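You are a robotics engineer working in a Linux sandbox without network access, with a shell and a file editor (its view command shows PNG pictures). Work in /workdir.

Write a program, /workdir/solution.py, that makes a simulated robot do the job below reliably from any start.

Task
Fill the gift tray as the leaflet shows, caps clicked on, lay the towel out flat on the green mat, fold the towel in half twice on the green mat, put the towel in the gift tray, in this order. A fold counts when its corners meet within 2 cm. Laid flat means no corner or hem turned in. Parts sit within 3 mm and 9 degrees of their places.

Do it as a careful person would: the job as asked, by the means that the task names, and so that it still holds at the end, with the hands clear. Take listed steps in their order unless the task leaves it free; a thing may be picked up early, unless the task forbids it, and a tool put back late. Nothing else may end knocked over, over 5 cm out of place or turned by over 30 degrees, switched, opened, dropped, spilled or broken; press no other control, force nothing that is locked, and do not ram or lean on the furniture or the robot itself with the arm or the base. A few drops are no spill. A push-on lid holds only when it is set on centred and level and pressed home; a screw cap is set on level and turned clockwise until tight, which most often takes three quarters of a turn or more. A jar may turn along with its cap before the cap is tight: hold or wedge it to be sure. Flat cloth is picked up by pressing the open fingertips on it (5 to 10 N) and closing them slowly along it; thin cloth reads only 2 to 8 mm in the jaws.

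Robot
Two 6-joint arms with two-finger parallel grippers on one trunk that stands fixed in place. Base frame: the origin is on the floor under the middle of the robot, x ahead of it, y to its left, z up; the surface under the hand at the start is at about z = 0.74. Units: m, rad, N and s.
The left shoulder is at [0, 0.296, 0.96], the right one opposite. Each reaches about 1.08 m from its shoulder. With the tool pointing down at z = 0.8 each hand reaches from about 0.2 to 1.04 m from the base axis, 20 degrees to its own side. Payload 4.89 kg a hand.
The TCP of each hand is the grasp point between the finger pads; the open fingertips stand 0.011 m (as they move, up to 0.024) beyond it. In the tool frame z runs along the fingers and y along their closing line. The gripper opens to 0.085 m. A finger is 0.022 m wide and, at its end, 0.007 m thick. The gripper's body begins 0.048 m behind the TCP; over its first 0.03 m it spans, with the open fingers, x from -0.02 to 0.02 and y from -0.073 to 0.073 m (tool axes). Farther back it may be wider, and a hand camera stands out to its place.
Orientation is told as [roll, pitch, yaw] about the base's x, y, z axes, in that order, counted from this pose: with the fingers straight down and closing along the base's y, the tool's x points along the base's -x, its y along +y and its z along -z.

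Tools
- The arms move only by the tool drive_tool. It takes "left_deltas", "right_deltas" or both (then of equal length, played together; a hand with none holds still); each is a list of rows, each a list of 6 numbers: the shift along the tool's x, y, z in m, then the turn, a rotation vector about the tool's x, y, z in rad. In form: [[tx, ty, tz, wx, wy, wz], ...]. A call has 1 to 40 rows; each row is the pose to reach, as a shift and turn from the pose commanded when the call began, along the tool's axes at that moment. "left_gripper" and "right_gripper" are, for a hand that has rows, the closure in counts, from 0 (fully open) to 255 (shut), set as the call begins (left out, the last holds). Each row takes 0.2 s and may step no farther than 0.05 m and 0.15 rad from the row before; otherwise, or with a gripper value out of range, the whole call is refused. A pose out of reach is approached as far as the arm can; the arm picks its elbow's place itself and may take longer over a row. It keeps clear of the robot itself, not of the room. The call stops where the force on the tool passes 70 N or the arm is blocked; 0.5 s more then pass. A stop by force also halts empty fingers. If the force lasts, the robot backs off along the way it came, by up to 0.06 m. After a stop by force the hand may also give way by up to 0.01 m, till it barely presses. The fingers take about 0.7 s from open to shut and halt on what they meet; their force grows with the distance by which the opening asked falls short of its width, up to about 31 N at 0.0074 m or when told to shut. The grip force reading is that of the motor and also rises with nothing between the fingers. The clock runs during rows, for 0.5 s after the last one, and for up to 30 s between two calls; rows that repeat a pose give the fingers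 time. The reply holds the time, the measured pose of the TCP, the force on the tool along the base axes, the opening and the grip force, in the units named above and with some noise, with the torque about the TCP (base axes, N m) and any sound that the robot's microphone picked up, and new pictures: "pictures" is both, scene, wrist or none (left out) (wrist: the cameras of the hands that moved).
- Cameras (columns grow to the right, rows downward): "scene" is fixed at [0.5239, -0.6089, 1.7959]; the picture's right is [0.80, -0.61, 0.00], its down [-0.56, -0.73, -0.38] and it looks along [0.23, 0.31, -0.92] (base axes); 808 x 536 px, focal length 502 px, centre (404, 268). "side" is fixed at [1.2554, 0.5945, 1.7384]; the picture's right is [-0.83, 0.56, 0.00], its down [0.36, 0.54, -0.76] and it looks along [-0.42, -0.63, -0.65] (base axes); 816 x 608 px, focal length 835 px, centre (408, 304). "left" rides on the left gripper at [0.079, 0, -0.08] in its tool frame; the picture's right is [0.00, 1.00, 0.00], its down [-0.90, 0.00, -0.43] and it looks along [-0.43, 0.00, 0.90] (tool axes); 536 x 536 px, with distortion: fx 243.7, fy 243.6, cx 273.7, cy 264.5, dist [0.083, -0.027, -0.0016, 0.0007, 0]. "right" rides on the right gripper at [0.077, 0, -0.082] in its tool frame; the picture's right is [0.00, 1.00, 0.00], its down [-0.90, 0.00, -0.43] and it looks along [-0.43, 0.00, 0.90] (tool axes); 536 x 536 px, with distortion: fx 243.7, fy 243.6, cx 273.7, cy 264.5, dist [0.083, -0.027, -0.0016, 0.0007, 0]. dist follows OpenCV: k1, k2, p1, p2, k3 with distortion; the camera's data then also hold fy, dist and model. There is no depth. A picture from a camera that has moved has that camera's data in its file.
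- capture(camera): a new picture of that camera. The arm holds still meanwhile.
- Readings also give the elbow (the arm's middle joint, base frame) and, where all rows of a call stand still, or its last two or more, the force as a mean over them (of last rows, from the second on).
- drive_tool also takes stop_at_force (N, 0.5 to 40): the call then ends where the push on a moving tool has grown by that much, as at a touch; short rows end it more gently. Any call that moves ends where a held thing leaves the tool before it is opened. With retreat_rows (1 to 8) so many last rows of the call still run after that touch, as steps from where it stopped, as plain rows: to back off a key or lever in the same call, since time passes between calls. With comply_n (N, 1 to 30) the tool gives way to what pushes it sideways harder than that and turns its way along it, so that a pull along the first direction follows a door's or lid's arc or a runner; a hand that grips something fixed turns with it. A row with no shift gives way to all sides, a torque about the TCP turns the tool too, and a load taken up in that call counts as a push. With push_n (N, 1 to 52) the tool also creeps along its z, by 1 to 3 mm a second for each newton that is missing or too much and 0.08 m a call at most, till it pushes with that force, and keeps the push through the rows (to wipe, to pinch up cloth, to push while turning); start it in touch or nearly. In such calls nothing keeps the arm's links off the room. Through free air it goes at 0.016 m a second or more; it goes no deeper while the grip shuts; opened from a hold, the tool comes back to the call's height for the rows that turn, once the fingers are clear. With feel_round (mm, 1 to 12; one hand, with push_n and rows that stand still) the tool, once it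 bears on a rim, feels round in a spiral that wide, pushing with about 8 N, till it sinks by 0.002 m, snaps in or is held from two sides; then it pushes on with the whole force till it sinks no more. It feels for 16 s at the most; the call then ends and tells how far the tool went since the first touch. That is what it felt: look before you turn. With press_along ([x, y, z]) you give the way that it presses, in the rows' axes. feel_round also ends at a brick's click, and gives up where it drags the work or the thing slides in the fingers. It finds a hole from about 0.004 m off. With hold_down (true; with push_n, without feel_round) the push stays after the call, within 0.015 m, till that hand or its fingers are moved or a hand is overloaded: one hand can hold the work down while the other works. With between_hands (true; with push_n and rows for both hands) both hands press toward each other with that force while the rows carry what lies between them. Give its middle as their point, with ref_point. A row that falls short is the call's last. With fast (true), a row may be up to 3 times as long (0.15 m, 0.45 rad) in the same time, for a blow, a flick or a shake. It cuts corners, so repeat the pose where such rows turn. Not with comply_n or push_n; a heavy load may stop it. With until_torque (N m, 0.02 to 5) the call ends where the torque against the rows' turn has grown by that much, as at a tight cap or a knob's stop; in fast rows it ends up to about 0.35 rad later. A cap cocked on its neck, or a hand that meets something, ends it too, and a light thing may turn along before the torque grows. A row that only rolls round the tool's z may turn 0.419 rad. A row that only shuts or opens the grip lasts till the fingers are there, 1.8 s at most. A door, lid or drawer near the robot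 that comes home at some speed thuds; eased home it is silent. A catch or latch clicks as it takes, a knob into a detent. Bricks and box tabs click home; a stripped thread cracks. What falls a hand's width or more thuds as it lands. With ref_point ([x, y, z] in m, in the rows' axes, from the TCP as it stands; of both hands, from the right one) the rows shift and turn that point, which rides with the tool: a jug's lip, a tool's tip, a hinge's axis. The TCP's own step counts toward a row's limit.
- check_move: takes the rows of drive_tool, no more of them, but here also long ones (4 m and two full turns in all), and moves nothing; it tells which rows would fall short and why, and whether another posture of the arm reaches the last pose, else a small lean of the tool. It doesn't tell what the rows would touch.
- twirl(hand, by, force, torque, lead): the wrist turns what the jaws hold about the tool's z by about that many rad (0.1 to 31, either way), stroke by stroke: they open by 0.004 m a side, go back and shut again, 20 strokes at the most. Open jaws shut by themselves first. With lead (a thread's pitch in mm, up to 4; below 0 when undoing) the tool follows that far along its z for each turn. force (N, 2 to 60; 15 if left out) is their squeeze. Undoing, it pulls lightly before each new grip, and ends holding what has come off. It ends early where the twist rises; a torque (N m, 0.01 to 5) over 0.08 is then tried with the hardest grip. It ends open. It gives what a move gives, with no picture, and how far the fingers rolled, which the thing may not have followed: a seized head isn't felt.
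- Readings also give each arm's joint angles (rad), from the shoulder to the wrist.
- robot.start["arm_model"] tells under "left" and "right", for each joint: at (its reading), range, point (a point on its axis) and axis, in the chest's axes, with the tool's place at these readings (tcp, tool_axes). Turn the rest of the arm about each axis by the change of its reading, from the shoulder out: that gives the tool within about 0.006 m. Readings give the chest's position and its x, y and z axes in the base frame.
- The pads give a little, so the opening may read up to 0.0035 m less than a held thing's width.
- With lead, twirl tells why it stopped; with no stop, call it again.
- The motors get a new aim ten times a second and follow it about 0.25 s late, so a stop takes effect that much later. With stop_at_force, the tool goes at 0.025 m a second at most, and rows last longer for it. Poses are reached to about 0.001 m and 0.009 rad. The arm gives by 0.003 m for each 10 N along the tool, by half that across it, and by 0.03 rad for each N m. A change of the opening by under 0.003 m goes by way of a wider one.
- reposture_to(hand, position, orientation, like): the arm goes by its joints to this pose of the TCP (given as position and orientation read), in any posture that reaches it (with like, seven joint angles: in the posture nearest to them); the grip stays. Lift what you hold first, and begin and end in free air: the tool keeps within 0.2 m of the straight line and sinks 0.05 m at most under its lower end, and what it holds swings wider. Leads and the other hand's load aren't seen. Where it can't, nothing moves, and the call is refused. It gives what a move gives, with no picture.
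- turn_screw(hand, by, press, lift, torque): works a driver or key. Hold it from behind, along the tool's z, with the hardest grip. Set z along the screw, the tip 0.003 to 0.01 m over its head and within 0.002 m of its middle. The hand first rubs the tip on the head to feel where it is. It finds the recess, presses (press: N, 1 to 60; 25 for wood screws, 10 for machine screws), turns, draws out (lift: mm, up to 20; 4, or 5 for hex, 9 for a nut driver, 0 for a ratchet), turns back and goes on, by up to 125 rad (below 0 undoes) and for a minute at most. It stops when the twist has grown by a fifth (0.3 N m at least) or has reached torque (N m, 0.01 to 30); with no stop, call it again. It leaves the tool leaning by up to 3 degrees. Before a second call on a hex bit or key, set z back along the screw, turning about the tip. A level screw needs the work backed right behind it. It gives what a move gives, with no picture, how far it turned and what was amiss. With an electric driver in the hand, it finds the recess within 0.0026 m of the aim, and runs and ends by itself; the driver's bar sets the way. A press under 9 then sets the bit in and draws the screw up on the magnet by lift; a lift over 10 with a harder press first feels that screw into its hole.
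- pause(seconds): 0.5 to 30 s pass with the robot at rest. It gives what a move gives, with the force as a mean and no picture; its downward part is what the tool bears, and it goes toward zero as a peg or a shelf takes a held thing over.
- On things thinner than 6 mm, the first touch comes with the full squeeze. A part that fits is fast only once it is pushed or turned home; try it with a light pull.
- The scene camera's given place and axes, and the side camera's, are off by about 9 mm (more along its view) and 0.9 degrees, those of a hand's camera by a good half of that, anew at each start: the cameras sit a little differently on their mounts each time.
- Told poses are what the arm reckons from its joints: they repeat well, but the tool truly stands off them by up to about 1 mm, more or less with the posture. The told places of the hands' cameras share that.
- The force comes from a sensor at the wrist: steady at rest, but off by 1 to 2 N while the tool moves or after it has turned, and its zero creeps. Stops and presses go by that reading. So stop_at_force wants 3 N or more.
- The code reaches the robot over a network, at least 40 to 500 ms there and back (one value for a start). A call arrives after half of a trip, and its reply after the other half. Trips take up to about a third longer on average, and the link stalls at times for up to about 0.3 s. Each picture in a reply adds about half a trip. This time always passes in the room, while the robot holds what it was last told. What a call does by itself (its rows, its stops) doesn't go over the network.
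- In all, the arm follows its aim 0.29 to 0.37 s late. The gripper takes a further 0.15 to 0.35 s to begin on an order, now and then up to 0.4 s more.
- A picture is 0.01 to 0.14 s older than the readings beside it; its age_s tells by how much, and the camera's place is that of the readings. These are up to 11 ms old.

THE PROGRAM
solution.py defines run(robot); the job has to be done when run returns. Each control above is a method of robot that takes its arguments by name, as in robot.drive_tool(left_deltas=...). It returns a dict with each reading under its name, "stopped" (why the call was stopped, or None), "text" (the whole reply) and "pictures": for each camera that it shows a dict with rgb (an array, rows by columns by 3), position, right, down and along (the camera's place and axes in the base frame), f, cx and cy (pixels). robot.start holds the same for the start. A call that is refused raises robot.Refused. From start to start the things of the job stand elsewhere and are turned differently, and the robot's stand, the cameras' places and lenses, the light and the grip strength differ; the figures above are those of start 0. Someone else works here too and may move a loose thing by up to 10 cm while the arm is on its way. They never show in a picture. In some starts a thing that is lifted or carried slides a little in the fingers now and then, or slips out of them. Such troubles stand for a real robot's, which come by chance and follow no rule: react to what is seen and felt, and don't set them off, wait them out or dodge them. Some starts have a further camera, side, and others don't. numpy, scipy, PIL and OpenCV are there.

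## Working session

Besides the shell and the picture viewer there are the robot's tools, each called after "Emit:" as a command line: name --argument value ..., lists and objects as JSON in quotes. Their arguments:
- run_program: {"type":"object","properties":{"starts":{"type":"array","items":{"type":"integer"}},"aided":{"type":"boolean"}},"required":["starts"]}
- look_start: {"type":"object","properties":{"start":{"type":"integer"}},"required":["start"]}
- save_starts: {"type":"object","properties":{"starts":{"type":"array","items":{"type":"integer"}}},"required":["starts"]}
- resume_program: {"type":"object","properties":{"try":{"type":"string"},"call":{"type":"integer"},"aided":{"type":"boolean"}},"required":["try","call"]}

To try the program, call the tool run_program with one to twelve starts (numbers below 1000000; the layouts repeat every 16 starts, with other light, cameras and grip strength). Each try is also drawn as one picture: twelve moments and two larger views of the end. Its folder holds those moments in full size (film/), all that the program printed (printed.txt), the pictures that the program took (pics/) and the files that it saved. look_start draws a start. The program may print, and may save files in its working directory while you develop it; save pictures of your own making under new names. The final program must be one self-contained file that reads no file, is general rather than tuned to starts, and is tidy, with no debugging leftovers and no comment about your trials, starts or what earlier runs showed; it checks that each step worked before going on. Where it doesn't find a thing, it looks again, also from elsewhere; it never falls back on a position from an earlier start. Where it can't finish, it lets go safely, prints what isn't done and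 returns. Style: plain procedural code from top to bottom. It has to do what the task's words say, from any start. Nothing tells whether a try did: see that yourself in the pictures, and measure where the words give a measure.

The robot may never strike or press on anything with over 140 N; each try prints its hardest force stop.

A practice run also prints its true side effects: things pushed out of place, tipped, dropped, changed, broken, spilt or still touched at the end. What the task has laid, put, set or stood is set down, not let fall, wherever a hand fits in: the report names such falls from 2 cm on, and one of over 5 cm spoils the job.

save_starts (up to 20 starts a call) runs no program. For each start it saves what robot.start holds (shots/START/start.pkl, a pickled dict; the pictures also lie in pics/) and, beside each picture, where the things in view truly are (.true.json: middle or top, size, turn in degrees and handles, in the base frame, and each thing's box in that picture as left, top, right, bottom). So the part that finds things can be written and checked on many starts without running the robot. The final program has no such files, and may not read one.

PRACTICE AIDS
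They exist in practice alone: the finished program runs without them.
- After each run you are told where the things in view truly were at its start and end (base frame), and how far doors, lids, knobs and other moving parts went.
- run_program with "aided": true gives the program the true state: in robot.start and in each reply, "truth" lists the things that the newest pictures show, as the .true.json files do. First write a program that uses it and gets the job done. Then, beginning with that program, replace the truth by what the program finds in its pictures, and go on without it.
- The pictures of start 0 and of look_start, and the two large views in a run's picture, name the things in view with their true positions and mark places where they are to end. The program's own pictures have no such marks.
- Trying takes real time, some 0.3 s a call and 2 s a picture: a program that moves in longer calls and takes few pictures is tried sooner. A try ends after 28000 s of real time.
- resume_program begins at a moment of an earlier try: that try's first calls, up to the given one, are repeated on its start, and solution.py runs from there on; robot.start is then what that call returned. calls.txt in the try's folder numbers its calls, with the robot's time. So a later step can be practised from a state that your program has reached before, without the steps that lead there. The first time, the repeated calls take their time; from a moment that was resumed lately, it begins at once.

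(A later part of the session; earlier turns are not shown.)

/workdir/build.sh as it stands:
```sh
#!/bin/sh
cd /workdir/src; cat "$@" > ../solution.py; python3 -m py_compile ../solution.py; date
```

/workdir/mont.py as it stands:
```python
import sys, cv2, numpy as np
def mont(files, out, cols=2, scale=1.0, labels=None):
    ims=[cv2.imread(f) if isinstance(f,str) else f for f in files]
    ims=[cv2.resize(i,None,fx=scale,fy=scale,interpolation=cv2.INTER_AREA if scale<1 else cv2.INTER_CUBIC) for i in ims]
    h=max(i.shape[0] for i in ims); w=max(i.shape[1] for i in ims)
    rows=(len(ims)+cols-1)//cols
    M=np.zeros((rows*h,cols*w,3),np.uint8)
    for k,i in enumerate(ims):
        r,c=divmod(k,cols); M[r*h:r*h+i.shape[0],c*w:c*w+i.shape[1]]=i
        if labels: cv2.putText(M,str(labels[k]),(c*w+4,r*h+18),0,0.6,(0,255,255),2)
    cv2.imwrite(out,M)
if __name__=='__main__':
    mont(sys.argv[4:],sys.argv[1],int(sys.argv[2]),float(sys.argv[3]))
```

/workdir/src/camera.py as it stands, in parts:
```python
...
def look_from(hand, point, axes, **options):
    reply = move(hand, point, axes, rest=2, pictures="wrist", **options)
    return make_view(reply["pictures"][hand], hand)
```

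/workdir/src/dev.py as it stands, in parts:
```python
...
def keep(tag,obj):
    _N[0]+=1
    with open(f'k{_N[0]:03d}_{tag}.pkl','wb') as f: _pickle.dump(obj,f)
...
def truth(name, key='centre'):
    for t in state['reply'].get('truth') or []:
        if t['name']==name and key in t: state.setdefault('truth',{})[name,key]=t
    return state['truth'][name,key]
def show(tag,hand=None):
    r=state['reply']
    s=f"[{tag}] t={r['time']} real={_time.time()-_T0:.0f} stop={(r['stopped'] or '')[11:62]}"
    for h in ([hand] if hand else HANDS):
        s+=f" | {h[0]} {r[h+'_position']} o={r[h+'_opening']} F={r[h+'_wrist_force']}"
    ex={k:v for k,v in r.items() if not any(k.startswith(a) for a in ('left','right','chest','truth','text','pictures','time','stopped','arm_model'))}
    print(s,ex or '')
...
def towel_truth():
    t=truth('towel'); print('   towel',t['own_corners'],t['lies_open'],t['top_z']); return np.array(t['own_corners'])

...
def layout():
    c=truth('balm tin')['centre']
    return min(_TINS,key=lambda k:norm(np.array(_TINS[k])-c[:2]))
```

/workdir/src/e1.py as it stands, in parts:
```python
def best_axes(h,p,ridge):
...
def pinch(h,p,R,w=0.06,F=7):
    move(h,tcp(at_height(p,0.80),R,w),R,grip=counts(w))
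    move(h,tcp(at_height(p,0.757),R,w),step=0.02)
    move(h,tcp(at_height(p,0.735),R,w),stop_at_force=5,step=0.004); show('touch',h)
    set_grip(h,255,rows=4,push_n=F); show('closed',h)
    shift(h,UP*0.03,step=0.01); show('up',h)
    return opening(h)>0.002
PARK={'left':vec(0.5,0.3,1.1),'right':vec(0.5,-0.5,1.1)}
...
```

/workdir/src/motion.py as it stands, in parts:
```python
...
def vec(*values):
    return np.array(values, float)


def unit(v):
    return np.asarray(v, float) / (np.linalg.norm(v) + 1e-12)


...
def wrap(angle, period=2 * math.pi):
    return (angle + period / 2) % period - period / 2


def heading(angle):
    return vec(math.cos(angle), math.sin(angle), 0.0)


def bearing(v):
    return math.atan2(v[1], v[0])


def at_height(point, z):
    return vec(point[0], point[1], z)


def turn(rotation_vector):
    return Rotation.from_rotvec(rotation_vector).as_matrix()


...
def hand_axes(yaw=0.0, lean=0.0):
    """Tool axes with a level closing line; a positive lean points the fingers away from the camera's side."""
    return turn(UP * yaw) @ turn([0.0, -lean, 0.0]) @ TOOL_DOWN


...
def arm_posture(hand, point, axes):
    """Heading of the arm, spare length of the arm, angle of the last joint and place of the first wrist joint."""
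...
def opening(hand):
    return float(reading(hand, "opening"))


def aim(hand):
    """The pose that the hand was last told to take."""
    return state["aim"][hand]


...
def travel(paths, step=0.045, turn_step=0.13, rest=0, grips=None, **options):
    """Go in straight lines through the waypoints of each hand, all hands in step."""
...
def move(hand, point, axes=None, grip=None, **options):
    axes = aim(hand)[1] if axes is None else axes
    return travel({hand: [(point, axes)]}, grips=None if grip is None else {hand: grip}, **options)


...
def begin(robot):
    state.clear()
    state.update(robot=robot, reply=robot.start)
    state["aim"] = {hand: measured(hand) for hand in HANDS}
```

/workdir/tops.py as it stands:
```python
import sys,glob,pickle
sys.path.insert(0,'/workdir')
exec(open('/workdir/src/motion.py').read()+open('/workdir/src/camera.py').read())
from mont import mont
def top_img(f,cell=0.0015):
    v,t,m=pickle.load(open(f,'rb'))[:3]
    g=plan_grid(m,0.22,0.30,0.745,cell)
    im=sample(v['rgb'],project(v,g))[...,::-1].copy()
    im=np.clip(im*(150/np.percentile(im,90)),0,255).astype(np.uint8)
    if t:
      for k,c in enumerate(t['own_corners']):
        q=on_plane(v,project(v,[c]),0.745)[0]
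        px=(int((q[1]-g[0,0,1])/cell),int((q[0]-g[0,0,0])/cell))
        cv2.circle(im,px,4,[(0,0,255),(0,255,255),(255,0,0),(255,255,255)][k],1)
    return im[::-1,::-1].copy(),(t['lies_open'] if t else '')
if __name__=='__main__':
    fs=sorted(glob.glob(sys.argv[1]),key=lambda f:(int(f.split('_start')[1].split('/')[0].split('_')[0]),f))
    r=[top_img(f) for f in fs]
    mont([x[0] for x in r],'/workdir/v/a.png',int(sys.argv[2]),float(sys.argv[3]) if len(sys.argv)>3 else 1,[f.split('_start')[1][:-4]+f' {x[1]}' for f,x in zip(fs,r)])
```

Emit:
run_program --starts '[0,1,2,3,4,5,6,7]' --aided true

```text
start 0: the program ran to its end; ended at 32 s after 11 calls; force stops 0; side effects: none; picture: runs/006_start0/film.png
truly, at the start (base frame, m): cork insert middle [0.847, -0.646, 0.767], turned 107.0 degrees; mist bottle middle [0.756, -0.546, 0.791], turned 159.0 degrees; balm tin middle [0.651, -0.702, 0.756], turned 46.0 degrees; gift case middle [1.01, -0.596, 0.749], turned -92.0 degrees; gift card middle [0.654, -0.639, 0.777], turned -176.0 degrees; mist cap middle [0.584, -0.561, 0.751], turned -78.0 degrees; balm lid middle [0.684, -0.562, 0.757], turned 59.0 degrees; towel middle [0.761, -0.026, 0.76], its own corners [[0.688, -0.082, 0.77], [0.635, -0.018, 0.743], [0.684, -0.01, 0.757], [0.85, -0.112, 0.75]], 28% lying open; green mat top [0.775, -0.04, 0.74], turned 90.0 degrees; gift tray top [0.753, -0.395, 0.746], turned -90.0 degrees; gift tray middle [0.785, -0.395, 0.752], turned -90.0 degrees; gift board middle [0.799, -0.595, 0.75], turned -176.0 degrees
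truly, at the end (base frame, m): cork insert middle [0.847, -0.646, 0.767], turned 107.0 degrees; mist bottle middle [0.756, -0.546, 0.791], turned 159.0 degrees; balm tin middle [0.651, -0.702, 0.756], turned 46.0 degrees; gift case middle [1.01, -0.596, 0.749], turned -92.0 degrees; gift card middle [0.654, -0.639, 0.777], turned -176.0 degrees; mist cap middle [0.584, -0.561, 0.751], turned -78.0 degrees; balm lid middle [0.684, -0.562, 0.757], turned 59.0 degrees; towel middle [0.747, -0.007, 0.753], its own corners [[0.706, 0.086, 0.743], [0.745, 0.214, 0.743], [0.685, 0.006, 0.743], [0.789, -0.11, 0.743]], 44% lying open; green mat top [0.775, -0.04, 0.74], turned 90.0 degrees; gift tray top [0.753, -0.395, 0.746], turned -90.0 degrees

start 1: the program ran to its end; ended at 32 s after 11 calls; force stops 0; side effects: none; picture: runs/006_start1/film.png
truly, at the start (base frame, m): cork insert middle [0.854, -0.766, 0.764], turned 122.0 degrees; mist bottle middle [0.686, -0.744, 0.78], turned -60.0 degrees; balm tin middle [0.899, -0.581, 0.767], turned 97.0 degrees; gift case middle [0.995, -0.568, 0.749], turned -15.0 degrees; gift card middle [0.637, -0.685, 0.777], turned -180.0 degrees; mist cap middle [0.591, -0.591, 0.751], turned -101.0 degrees; balm lid middle [0.83, -0.616, 0.757], turned -142.0 degrees; towel middle [0.741, -0.078, 0.76], its own corners [[0.652, -0.103, 0.772], [0.629, -0.022, 0.743], [0.679, -0.021, 0.751], [0.788, -0.197, 0.755]], 28% lying open; green mat top [0.775, -0.09, 0.74], turned 90.0 degrees; gift tray top [0.753, -0.445, 0.746], turned -90.0 degrees
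truly, at the end (base frame, m): cork insert middle [0.854, -0.766, 0.764], turned 122.0 degrees; mist bottle middle [0.686, -0.744, 0.78], turned -60.0 degrees; balm tin middle [0.899, -0.581, 0.767], turned 97.0 degrees; gift case middle [0.995, -0.568, 0.749], turned -15.0 degrees; gift card middle [0.637, -0.685, 0.777], turned -180.0 degrees; mist cap middle [0.591, -0.591, 0.751], turned -101.0 degrees; balm lid middle [0.83, -0.616, 0.757], turned -142.0 degrees; towel middle [0.728, -0.039, 0.753], its own corners [[0.688, 0.014, 0.743], [0.6, 0.125, 0.743], [0.717, -0.054, 0.743], [0.803, -0.172, 0.744]], 48% lying open; green mat top [0.775, -0.09, 0.74], turned 90.0 degrees; gift tray top [0.753, -0.445, 0.746], turned -90.0 degrees

start 2: the program ran to its end; ended at 31 s after 11 calls; force stops 0; side effects: none; picture: runs/006_start2/film.png
truly, at the start (base frame, m): cork insert middle [0.85, -0.686, 0.767], turned -180.0 degrees; mist bottle middle [0.678, -0.644, 0.791], turned -76.0 degrees; balm tin middle [0.79, -0.623, 0.767], turned 26.0 degrees; gift case middle [0.97, -0.621, 0.755], turned 176.0 degrees; gift card middle [0.637, -0.685, 0.777], turned -180.0 degrees; mist cap middle [0.613, -0.74, 0.751], turned 151.0 degrees; balm lid middle [0.728, -0.783, 0.746], turned 163.0 degrees; towel middle [0.742, -0.054, 0.761], its own corners [[0.653, -0.069, 0.771], [0.639, 0.015, 0.743], [0.703, 0.036, 0.782], [0.768, -0.171, 0.752]], 26% lying open; green mat top [0.775, -0.09, 0.74], turned 90.0 degrees; gift tray top [0.753, -0.445, 0.746], turned -90.0 degrees; gift board middle [0.785, -0.65, 0.75], turned -180.0 degrees
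truly, at the end (base frame, m): cork insert middle [0.85, -0.686, 0.767], turned -180.0 degrees; mist bottle middle [0.678, -0.644, 0.791], turned -76.0 degrees; balm tin middle [0.79, -0.623, 0.767], turned 26.0 degrees; gift case middle [0.97, -0.621, 0.755], turned 176.0 degrees; gift card middle [0.637, -0.685, 0.777], turned -180.0 degrees; mist cap middle [0.613, -0.74, 0.751], turned 151.0 degrees; balm lid middle [0.728, -0.783, 0.746], turned 163.0 degrees; towel middle [0.755, -0.079, 0.754], its own corners [[0.73, 0.028, 0.743], [0.741, 0.126, 0.743], [0.709, -0.156, 0.748], [0.71, -0.145, 0.743]], 43% lying open; green mat top [0.775, -0.09, 0.74], turned 90.0 degrees; gift tray top [0.753, -0.445, 0.746], turned -90.0 degrees

start 3: the program crashed; ended at 0 s after 0 calls; force stops 0; side effects: none; picture: runs/006_start3/film.png
truly, at the start (base frame, m): cork insert middle [0.807, -0.712, 0.767], turned -178.0 degrees; mist bottle middle [0.599, -0.689, 0.78], turned -178.0 degrees; balm tin middle [0.794, -0.605, 0.767], turned -1.0 degrees; gift case middle [0.953, -0.647, 0.76], turned 152.0 degrees; gift card middle [0.637, -0.685, 0.777], turned -180.0 degrees; mist cap middle [0.631, -0.764, 0.751], turned 67.0 degrees; balm lid middle [0.771, -0.827, 0.746], turned -163.0 degrees; towel middle [0.765, -0.078, 0.76], its own corners [[0.669, -0.087, 0.769], [0.657, -0.01, 0.743], [0.71, -0.02, 0.754], [0.807, -0.193, 0.744]], 28% lying open; gift tray top [0.753, -0.445, 0.746], turned -90.0 degrees
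truly, at the end (base frame, m): cork insert middle [0.807, -0.712, 0.767], turned -178.0 degrees; mist bottle middle [0.599, -0.689, 0.78], turned -178.0 degrees; balm tin middle [0.794, -0.605, 0.767], turned -1.0 degrees; gift case middle [0.953, -0.647, 0.76], turned 152.0 degrees; gift card middle [0.637, -0.685, 0.777], turned -180.0 degrees; mist cap middle [0.631, -0.764, 0.751], turned 67.0 degrees; balm lid middle [0.771, -0.827, 0.746], turned -163.0 degrees; towel middle [0.765, -0.078, 0.76], its own corners [[0.669, -0.087, 0.769], [0.657, -0.01, 0.743], [0.71, -0.02, 0.754], [0.807, -0.193, 0.744]], 28% lying open; gift tray top [0.753, -0.445, 0.746], turned -90.0 degrees
Traceback (most recent call last):
  File "solution.py", line 316, in run
    m=vec(*truth('green mat','top')['top'])
           ~~~~~^^^^^^^^^^^^^^^^^^^
  File "solution.py", line 268, in truth
    return state['truth'][name,key]
           ~~~~~~~~~~~~~~^^^^^^^^^^
KeyError: ('green mat', 'top')

start 4: the program ran to its end; ended at 38 s after 13 calls; force stops 0; side effects: none; picture: runs/006_start4/film.png
truly, at the start (base frame, m): cork insert middle [0.773, -0.73, 0.756], turned -167.0 degrees; mist bottle middle [1.022, -0.528, 0.78], turned 139.0 degrees; balm tin middle [1.025, -0.635, 0.756], turned 166.0 degrees; gift case middle [0.95, -0.643, 0.76], turned 103.0 degrees; gift card middle [0.687, -0.635, 0.777], turned -180.0 degrees; mist cap middle [0.633, -0.587, 0.753], turned -98.0 degrees; balm lid middle [0.82, -0.616, 0.757], turned 121.0 degrees; towel middle [0.832, 0.036, 0.761], its own corners [[0.734, -0.079, 0.744], [0.711, 0.072, 0.743], [0.769, 0.104, 0.781], [0.9, -0.063, 0.743]], 29% lying open; green mat top [0.825, -0.04,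 0.74], turned 90.0 degrees; gift tray top [0.803, -0.395, 0.746], turned -90.0 degrees
truly, at the end (base frame, m): cork insert middle [0.773, -0.73, 0.756], turned -167.0 degrees; mist bottle middle [1.022, -0.528, 0.78], turned 139.0 degrees; balm tin middle [1.025, -0.635, 0.756], turned 166.0 degrees; gift case middle [0.95, -0.643, 0.76], turned 103.0 degrees; gift card middle [0.687, -0.635, 0.777], turned -180.0 degrees; mist cap middle [0.633, -0.587, 0.753], turned -98.0 degrees; balm lid middle [0.82, -0.616, 0.757], turned 121.0 degrees; towel middle [0.801, -0.016, 0.754], its own corners [[0.726, 0.073, 0.743], [0.803, 0.209, 0.743], [0.727, -0.128, 0.743], [0.764, -0.091, 0.746]], 40% lying open; green mat top [0.825, -0.04, 0.74], turned 90.0 degrees; gift tray top [0.803, -0.395, 0.746], turned -90.0 degrees

start 5: the program ran to its end; ended at 32 s after 13 calls; force stops 0; side effects: none; picture: runs/006_start5/film.png
truly, at the start (base frame, m): cork insert middle [0.9, -0.686, 0.767], turned -180.0 degrees; mist bottle middle [0.725, -0.69, 0.791], turned -33.0 degrees; balm tin middle [0.855, -0.754, 0.756], turned 28.0 degrees; gift case middle [1.038, -0.652, 0.749], turned 125.0 degrees; gift card middle [0.687, -0.685, 0.777], turned -180.0 degrees; mist cap middle [0.772, -0.621, 0.762], turned -159.0 degrees; balm lid middle [0.833, -0.587, 0.757], turned 171.0 degrees; towel middle [0.845, -0.15, 0.761], its own corners [[0.759, -0.184, 0.771], [0.726, -0.11, 0.743], [0.779, -0.092, 0.772], [0.89, -0.255, 0.751]], 27% lying open; green mat top [0.825, -0.09, 0.74], turned 90.0 degrees; gift tray top [0.803, -0.445, 0.746], turned -90.0 degrees
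truly, at the end (base frame, m): cork insert middle [0.9, -0.686, 0.767], turned -180.0 degrees; mist bottle middle [0.725, -0.69, 0.791], turned -33.0 degrees; balm tin middle [0.855, -0.754, 0.756], turned 28.0 degrees; gift case middle [1.038, -0.652, 0.749], turned 125.0 degrees; gift card middle [0.687, -0.685, 0.777], turned -180.0 degrees; mist cap middle [0.772, -0.621, 0.762], turned -159.0 degrees; balm lid middle [0.833, -0.587, 0.757], turned 171.0 degrees; towel middle [0.807, -0.153, 0.767], its own corners [[0.819, -0.122, 0.762], [0.893, -0.15, 0.782], [0.778, -0.129, 0.743], [0.804, -0.161, 0.748]], 20% lying open; green mat top [0.825, -0.09, 0.74], turned 90.0 degrees; gift tray top [0.803, -0.445, 0.746], turned -90.0 degrees

start 6: the program crashed; ended at 0 s after 0 calls; force stops 0; side effects: none; picture: runs/006_start6/film.png
truly, at the start (base frame, m): cork insert middle [0.85, -0.686, 0.767], turned -180.0 degrees; mist bottle middle [0.716, -0.767, 0.78], turned -76.0 degrees; balm tin middle [0.895, -0.754, 0.756], turned 126.0 degrees; gift case middle [0.643, -0.621, 0.76], turned -21.0 degrees; gift card middle [0.637, -0.685, 0.777], turned -180.0 degrees; mist cap middle [0.992, -0.598, 0.751], turned 141.0 degrees; balm lid middle [0.686, -0.719, 0.757], turned 84.0 degrees; towel middle [0.752, -0.051, 0.761], its own corners [[0.66, -0.083, 0.77], [0.633, -0.006, 0.743], [0.69, 0.033, 0.766], [0.804, -0.162, 0.752]], 27% lying open; gift tray top [0.753, -0.445, 0.746], turned -90.0 degrees
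truly, at the end (base frame, m): cork insert middle [0.85, -0.686, 0.767], turned -180.0 degrees; mist bottle middle [0.716, -0.767, 0.78], turned -76.0 degrees; balm tin middle [0.895, -0.754, 0.756], turned 126.0 degrees; gift case middle [0.643, -0.621, 0.76], turned -21.0 degrees; gift card middle [0.637, -0.685, 0.777], turned -180.0 degrees; mist cap middle [0.992, -0.598, 0.751], turned 141.0 degrees; balm lid middle [0.686, -0.719, 0.757], turned 84.0 degrees; towel middle [0.752, -0.051, 0.761], its own corners [[0.66, -0.083, 0.77], [0.633, -0.006, 0.743], [0.69, 0.033, 0.766], [0.804, -0.162, 0.752]], 27% lying open; gift tray top [0.753, -0.445, 0.746], turned -90.0 degrees
Traceback (most recent call last):
  File "solution.py", line 316, in run
    m=vec(*truth('green mat','top')['top'])
           ~~~~~^^^^^^^^^^^^^^^^^^^
  File "solution.py", line 268, in truth
    return state['truth'][name,key]
           ~~~~~~~~~~~~~~^^^^^^^^^^
KeyError: ('green mat', 'top')

start 7: the program ran to its end; ended at 35 s after 13 calls; force stops 0; side effects: none; picture: runs/006_start7/film.png
truly, at the start (base frame, m): cork insert middle [0.895, -0.677, 0.767], turned -1.0 degrees; mist bottle middle [0.594, -0.63, 0.78], turned -131.0 degrees; balm tin middle [0.59, -0.694, 0.756], turned -3.0 degrees; gift case middle [0.827, -0.753, 0.749], turned -89.0 degrees; gift card middle [0.637, -0.685, 0.777], turned -180.0 degrees; mist cap middle [0.924, -0.588, 0.762], turned -155.0 degrees; balm lid middle [0.754, -0.78, 0.746], turned 58.0 degrees; towel middle [0.804, -0.105, 0.76], its own corners [[0.706, -0.102, 0.77], [0.714, -0.018, 0.743], [0.761, -0.036, 0.752], [0.811, -0.228, 0.75]], 27% lying open; green mat top [0.775, -0.09, 0.74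], turned 90.0 degrees; gift tray top [0.753, -0.445, 0.746], turned -90.0 degrees
truly, at the end (base frame, m): cork insert middle [0.895, -0.677, 0.767], turned -1.0 degrees; mist bottle middle [0.594, -0.63, 0.78], turned -131.0 degrees; balm tin middle [0.59, -0.694, 0.756], turned -3.0 degrees; gift case middle [0.827, -0.753, 0.749], turned -89.0 degrees; gift card middle [0.637, -0.685, 0.777], turned -180.0 degrees; mist cap middle [0.924, -0.588, 0.762], turned -155.0 degrees; balm lid middle [0.754, -0.78, 0.746], turned 58.0 degrees; towel middle [0.738, -0.072, 0.755], its own corners [[0.703, -0.036, 0.743], [0.613, 0.105, 0.749], [0.701, -0.085, 0.743], [0.732, -0.141, 0.746]], 36% lying open; green mat top [0.775, -0.09, 0.74], turned 90.0 degrees; gift tray top [0.753, -0.445, 0.746], turned -90.0 degrees
```

```bash
cd /workdir; ls runs | tail -1; ls runs/$(ls runs | tail -1); R=$(ls runs | tail -1 | cut -c1-3); python3 tops.py "runs/${R}_*/k*.pkl" 4; cat runs/${R}_start5/log.txt
```

```text
006_start7
calls.txt
film
film.png
k001_laid.pkl
log.txt
pics
printed.txt
solution.py
   towel [[0.759, -0.184, 0.771], [0.726, -0.11, 0.743], [0.779, -0.092, 0.772], [0.89, -0.255, 0.751]] 0.27 0.797
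[touch] t=5.6 real=12 stop=row 6 (left hand): the force on the tool changed by | l [0.7549, -0.1212, 0.7613] o=0.0605 F=[-0.4, -1.0, 2.3] 
[closed] t=11.9 real=35 stop= | l [0.7557, -0.1199, 0.7663] o=0.0068 F=[-0.2, 1.6, 6.9] 
[up] t=13.4 real=42 stop= | l [0.7544, -0.1198, 0.7921] o=0.0064 F=[-0.1, -0.1, -1.1] 
[hang] t=17.0 real=59 stop= | l [0.726, -0.0916, 1.206] o=0.0064 F=[-0.3, 1.2, -0.5] 
   towel [[0.751, -0.096, 0.991], [0.722, -0.074, 1.178], [0.686, -0.056, 0.847], [0.772, -0.169, 0.759]] 0.16 1.207
   towel [[0.757, -0.11, 0.993], [0.722, -0.075, 1.179], [0.693, -0.068, 0.844], [0.759, -0.153, 0.76]] 0.14 1.208
[laid] t=23.4 real=77 stop= | l [0.7909, -0.1255, 1.1537] o=0.0064 F=[-0.7, 1.1, 0.0] 
   towel [[0.819, -0.122, 0.762], [0.893, -0.15, 0.782], [0.778, -0.129, 0.743], [0.804, -0.161, 0.748]] 0.2 0.82
   towel [[0.819, -0.122, 0.762], [0.893, -0.15, 0.782], [0.778, -0.129, 0.743], [0.804, -0.161, 0.748]] 0.2 0.82
```

View /workdir/v/a.png

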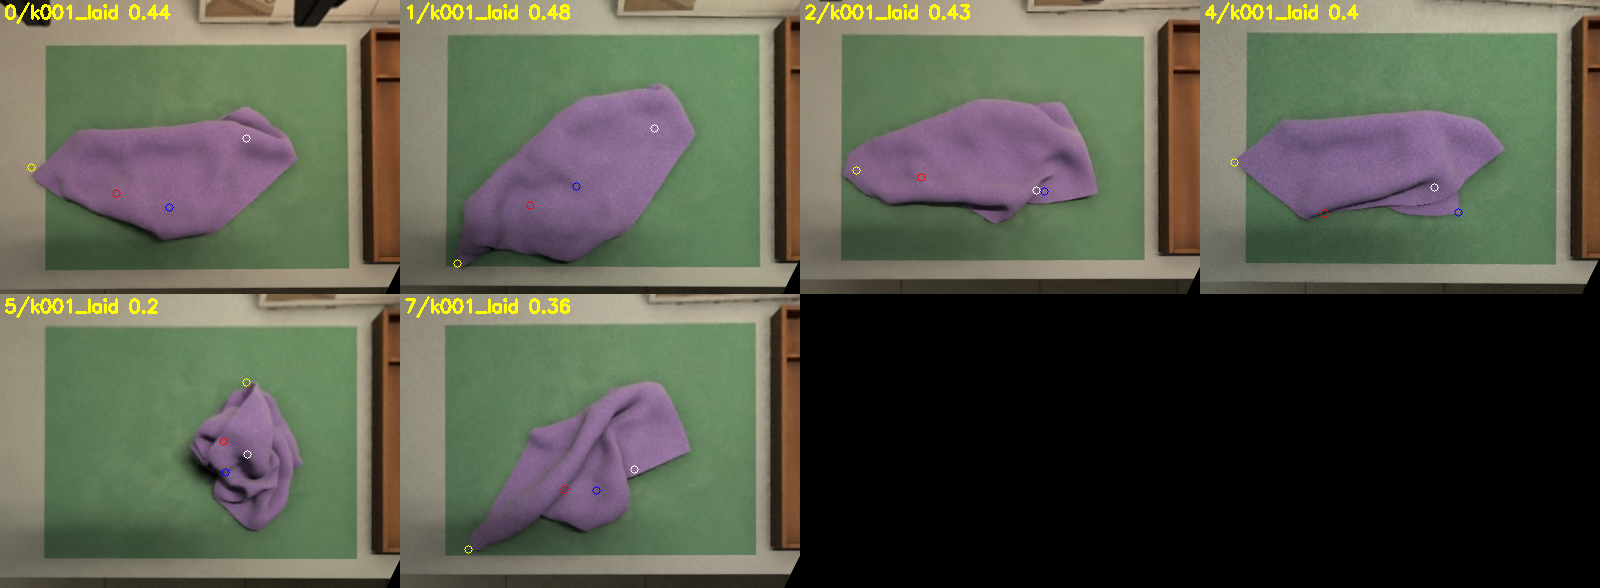

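```bash
cd /workdir
cat >> src/motion.py <<'E'


def stretched_to(hand, point, axes, spare=0.025):
    """These axes, tilted away from the shoulder just as far as the arm needs to get to the point."""
    across = heading(arm_posture(hand, point, axes)[0] + math.pi / 2)
    for tilt in np.arange(0.0, 1.2, 0.04):
        tilted = turn(-across * tilt) @ axes
        if arm_posture(hand, point, tilted)[1] > spare:
            break
    return tilted
E
python3 - <<'E'
s=open('/workdir/src/e1.py').read()
s=s[:s.index('PARK=')]
s+='''PARK={'left':vec(0.5,0.35,1.1),'right':vec(0.5,-0.5,1.1)}
def mat():
    t=truth('gift tray','top')['top']; return vec(t[0]+0.022,t[1]+0.355,0.74)
def top(tag,h='right'):
    m=mat(); p=vec(m[0]-0.04,m[1]+(0.03 if h=='left' else -0.06),1.05)
    v=look_from(h,p,stretched_to(h,p,hand_axes()),grip=0)
    keep(tag,(v,truth('towel'),m)); towel_truth()
    move(h,PARK[h],hand_axes())
def way(h,pts,yaw): return [(p,stretched_to(h,p,hand_axes(yaw))) for p in pts]
def run(robot):
    begin(robot)
    L=layout(); m=mat()
    c=towel_truth()
    h='left'
    d=unit(at_height(truth('towel')['centre']-c[1],0))
    p=c[1]+0.035*d
    R=best_axes(h,p,bearing(d))
    if not pinch(h,p,R,w=0.065): return
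    off=wrap(bearing(-R[:,0])-bearing(d))
    for k,back in enumerate([math.pi/2,0.7,0,-math.pi/2,math.pi/2]):
        yaw=back+off   # convex side faces 'back'
        x=m[0]-0.02
        travel({h:way(h,[vec(x,m[1]+0.08,1.1),vec(x,m[1]-0.02,1.24)],bearing(-aim(h)[1][:,0]))+way(h,[vec(x,m[1]-0.2,1.24)],yaw)},step=0.035,rest=4); show('hang',h); towel_truth()
        if opening(h)<0.002: return
        travel({h:way(h,[vec(x,m[1]-0.15,1.19),vec(x,m[1]+0.1,1.02),vec(x,m[1]+0.33,0.85)],yaw)},step=0.025); show('laid',h)
        top(f'back{back:.1f}')
'''
open('/workdir/src/e1.py','w').write(s)
E
./build.sh motion.py camera.py dev.py e1.py
```

```text
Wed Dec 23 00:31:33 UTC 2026
```

Emit:
run_program --starts '[0,1,2,4]' --aided true

```text
start 0: the program ran to its end; ended at 117 s after 26 calls; force stops 0; side effects: face towel is still touched; picture: runs/007_start0/film.png
truly, at the start (base frame, m): cork insert middle [0.847, -0.646, 0.767], turned 107.0 degrees; mist bottle middle [0.756, -0.546, 0.791], turned 159.0 degrees; balm tin middle [0.651, -0.702, 0.756], turned 46.0 degrees; gift case middle [1.01, -0.596, 0.749], turned -92.0 degrees; gift card middle [0.654, -0.639, 0.777], turned -176.0 degrees; mist cap middle [0.584, -0.561, 0.751], turned -78.0 degrees; balm lid middle [0.684, -0.562, 0.757], turned 59.0 degrees; towel middle [0.761, -0.026, 0.76], its own corners [[0.688, -0.082, 0.77], [0.635, -0.018, 0.743], [0.684, -0.01, 0.757], [0.85, -0.112, 0.75]], 28% lying open; green mat top [0.775, -0.04, 0.74], turned 90.0 degrees; gift tray top [0.753, -0.395, 0.746], turned -90.0 degrees; gift tray middle [0.785, -0.395, 0.752], turned -90.0 degrees; gift board middle [0.799, -0.595, 0.75], turned -176.0 degrees
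truly, at the end (base frame, m): cork insert middle [0.847, -0.646, 0.767], turned 107.0 degrees; mist bottle middle [0.756, -0.546, 0.791], turned 159.0 degrees; balm tin middle [0.651, -0.702, 0.756], turned 46.0 degrees; gift case middle [1.01, -0.596, 0.749], turned -92.0 degrees; gift card middle [0.654, -0.639, 0.777], turned -176.0 degrees; mist cap middle [0.584, -0.561, 0.751], turned -78.0 degrees; balm lid middle [0.684, -0.562, 0.757], turned 59.0 degrees; towel middle [0.747, 0.154, 0.76], its own corners [[0.747, 0.154, 0.748], [0.753, 0.256, 0.827], [0.788, -0.007, 0.749], [0.735, -0.068, 0.749]], 45% lying open; green mat top [0.775, -0.04, 0.74], turned 90.0 degrees; gift tray top [0.753, -0.395, 0.746], turned -90.0 degrees

start 1: the program ran to its end; ended at 119 s after 26 calls; force stops 0; side effects: face towel is still touched; picture: runs/007_start1/film.png
truly, at the start (base frame, m): cork insert middle [0.854, -0.766, 0.764], turned 122.0 degrees; mist bottle middle [0.686, -0.744, 0.78], turned -60.0 degrees; balm tin middle [0.899, -0.581, 0.767], turned 97.0 degrees; gift case middle [0.995, -0.568, 0.749], turned -15.0 degrees; gift card middle [0.637, -0.685, 0.777], turned -180.0 degrees; mist cap middle [0.591, -0.591, 0.751], turned -101.0 degrees; balm lid middle [0.83, -0.616, 0.757], turned -142.0 degrees; towel middle [0.741, -0.078, 0.76], its own corners [[0.652, -0.103, 0.772], [0.629, -0.022, 0.743], [0.679, -0.021, 0.751], [0.788, -0.197, 0.755]], 28% lying open; green mat top [0.775, -0.09, 0.74], turned 90.0 degrees; gift tray top [0.753, -0.445, 0.746], turned -90.0 degrees
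truly, at the end (base frame, m): cork insert middle [0.854, -0.766, 0.764], turned 122.0 degrees; mist bottle middle [0.686, -0.744, 0.78], turned -60.0 degrees; balm tin middle [0.899, -0.581, 0.767], turned 97.0 degrees; gift case middle [0.995, -0.568, 0.749], turned -15.0 degrees; gift card middle [0.637, -0.685, 0.777], turned -180.0 degrees; mist cap middle [0.591, -0.591, 0.751], turned -101.0 degrees; balm lid middle [0.83, -0.616, 0.757], turned -142.0 degrees; towel middle [0.734, 0.122, 0.761], its own corners [[0.829, 0.159, 0.749], [0.752, 0.208, 0.822], [0.814, -0.037, 0.744], [0.704, -0.096, 0.751]], 46% lying open; green mat top [0.775, -0.09, 0.74], turned 90.0 degrees; gift tray top [0.753, -0.445, 0.746], turned -90.0 degrees

start 2: the program ran to its end; ended at 111 s after 26 calls; force stops 0; side effects: face towel is still touched; picture: runs/007_start2/film.png
truly, at the start (base frame, m): cork insert middle [0.85, -0.686, 0.767], turned -180.0 degrees; mist bottle middle [0.678, -0.644, 0.791], turned -76.0 degrees; balm tin middle [0.79, -0.623, 0.767], turned 26.0 degrees; gift case middle [0.97, -0.621, 0.755], turned 176.0 degrees; gift card middle [0.637, -0.685, 0.777], turned -180.0 degrees; mist cap middle [0.613, -0.74, 0.751], turned 151.0 degrees; balm lid middle [0.728, -0.783, 0.746], turned 163.0 degrees; towel middle [0.742, -0.054, 0.761], its own corners [[0.653, -0.069, 0.771], [0.639, 0.015, 0.743], [0.703, 0.036, 0.782], [0.768, -0.171, 0.752]], 26% lying open; green mat top [0.775, -0.09, 0.74], turned 90.0 degrees; gift tray top [0.753, -0.445, 0.746], turned -90.0 degrees; gift board middle [0.785, -0.65, 0.75], turned -180.0 degrees
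truly, at the end (base frame, m): cork insert middle [0.85, -0.686, 0.767], turned -180.0 degrees; mist bottle middle [0.678, -0.644, 0.791], turned -76.0 degrees; balm tin middle [0.79, -0.623, 0.767], turned 26.0 degrees; gift case middle [0.97, -0.621, 0.755], turned 176.0 degrees; gift card middle [0.637, -0.685, 0.777], turned -180.0 degrees; mist cap middle [0.613, -0.74, 0.751], turned 151.0 degrees; balm lid middle [0.728, -0.783, 0.746], turned 163.0 degrees; towel middle [0.782, 0.093, 0.762], its own corners [[0.776, 0.093, 0.748], [0.75, 0.209, 0.83], [0.671, -0.043, 0.743], [0.921, -0.098, 0.772]], 45% lying open; green mat top [0.775, -0.09, 0.74], turned 90.0 degrees; gift tray top [0.753, -0.445, 0.746], turned -90.0 degrees

start 4: the program ran to its end; ended at 117 s after 26 calls; force stops 0; side effects: face towel is still touched; picture: runs/007_start4/film.png
truly, at the start (base frame, m): cork insert middle [0.773, -0.73, 0.756], turned -167.0 degrees; mist bottle middle [1.022, -0.528, 0.78], turned 139.0 degrees; balm tin middle [1.025, -0.635, 0.756], turned 166.0 degrees; gift case middle [0.95, -0.643, 0.76], turned 103.0 degrees; gift card middle [0.687, -0.635, 0.777], turned -180.0 degrees; mist cap middle [0.633, -0.587, 0.753], turned -98.0 degrees; balm lid middle [0.82, -0.616, 0.757], turned 121.0 degrees; towel middle [0.832, 0.036, 0.761], its own corners [[0.734, -0.079, 0.744], [0.711, 0.072, 0.743], [0.769, 0.104, 0.781], [0.9, -0.063, 0.743]], 29% lying open; green mat top [0.825, -0.04, 0.74], turned 90.0 degrees; gift tray top [0.803, -0.395, 0.746], turned -90.0 degrees
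truly, at the end (base frame, m): cork insert middle [0.773, -0.73, 0.756], turned -167.0 degrees; mist bottle middle [1.022, -0.528, 0.78], turned 139.0 degrees; balm tin middle [1.025, -0.635, 0.756], turned 166.0 degrees; gift case middle [0.95, -0.643, 0.76], turned 103.0 degrees; gift card middle [0.687, -0.635, 0.777], turned -180.0 degrees; mist cap middle [0.633, -0.587, 0.753], turned -98.0 degrees; balm lid middle [0.82, -0.616, 0.757], turned 121.0 degrees; towel middle [0.817, 0.146, 0.763], its own corners [[0.829, 0.151, 0.75], [0.794, 0.26, 0.831], [0.687, 0.03, 0.743], [0.925, -0.059, 0.751]], 45% lying open; green mat top [0.825, -0.04, 0.74], turned 90.0 degrees; gift tray top [0.803, -0.395, 0.746], turned -90.0 degrees
```

```bash
cd /workdir; R=$(ls runs | tail -1 | cut -c1-3); python3 tops.py "runs/${R}_*/k*.pkl" 5 0.85; grep -h laid runs/${R}_start*/log.txt | cut -c1-90
```

```text
[laid] t=26.0 real=82 stop= | l [0.755, 0.2903, 0.8464] o=0.0045 F=[0.2, -1.6, 1.7] 
[laid] t=45.5 real=162 stop= | l [0.7545, 0.2904, 0.847] o=0.0045 F=[-0.7, -1.6, 0.4] 
[laid] t=65.2 real=239 stop= | l [0.7545, 0.29, 0.8463] o=0.0045 F=[0.3, -0.6, -0.4] 
[laid] t=86.1 real=319 stop= | l [0.7546, 0.2907, 0.8464] o=0.0045 F=[1.3, -0.7, -1.8] 
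[laid] t=110.3 real=399 stop= | l [0.7546, 0.2904, 0.8464] o=0.0048 F=[-0.6, -2.1, 1.5] 
[laid] t=25.6 real=78 stop= | l [0.7544, 0.24, 0.8466] o=0.0047 F=[1.4, -0.4, 3.2] 
[laid] t=46.3 real=159 stop= | l [0.7548, 0.2403, 0.8473] o=0.0047 F=[1.2, -0.2, 2.1] 
[laid] t=66.4 real=236 stop= | l [0.7548, 0.2401, 0.8467] o=0.0047 F=[1.2, -0.3, 0.4] 
[laid] t=87.8 real=312 stop= | l [0.7547, 0.2401, 0.8464] o=0.0047 F=[0.0, -0.5, -1.6] 
[laid] t=112.3 real=390 stop= | l [0.7545, 0.2398, 0.847] o=0.0047 F=[1.6, -0.3, 3.3] 
[laid] t=25.0 real=76 stop= | l [0.7555, 0.2402, 0.8478] o=0.0052 F=[0.5, 0.5, 0.9] 
[laid] t=44.0 real=153 stop= | l [0.7557, 0.24, 0.8476] o=0.0052 F=[0.7, 0.2, 0.6] 
[laid] t=62.3 real=227 stop= | l [0.7548, 0.2397, 0.8469] o=0.0052 F=[0.8, -0.3, 0.0] 
[laid] t=81.8 real=302 stop= | l [0.7551, 0.2401, 0.8473] o=0.0048 F=[-0.2, -0.3, -1.0] 
[laid] t=104.7 real=376 stop= | l [0.7556, 0.2402, 0.8478] o=0.0048 F=[0.7, 0.6, 0.3] 
[laid] t=25.8 real=78 stop= | l [0.8053, 0.2893, 0.8461] o=0.0049 F=[-3.7, 1.5, 2.6] 
[laid] t=45.8 real=159 stop= | l [0.8056, 0.2895, 0.8463] o=0.0046 F=[-2.0, 0.9, 0.9] 
[laid] t=65.3 real=236 stop= | l [0.8052, 0.2895, 0.8461] o=0.0046 F=[-0.3, -0.5, -0.8] 
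[laid] t=86.1 real=314 stop= | l [0.8057, 0.2898, 0.8459] o=0.0046 F=[2.8, -1.6, -3.3] 
[laid] t=110.1 real=400 stop= | l [0.8053, 0.2893, 0.8456] o=0.0046 F=[-3.7, 1.8, 3.0] 
```

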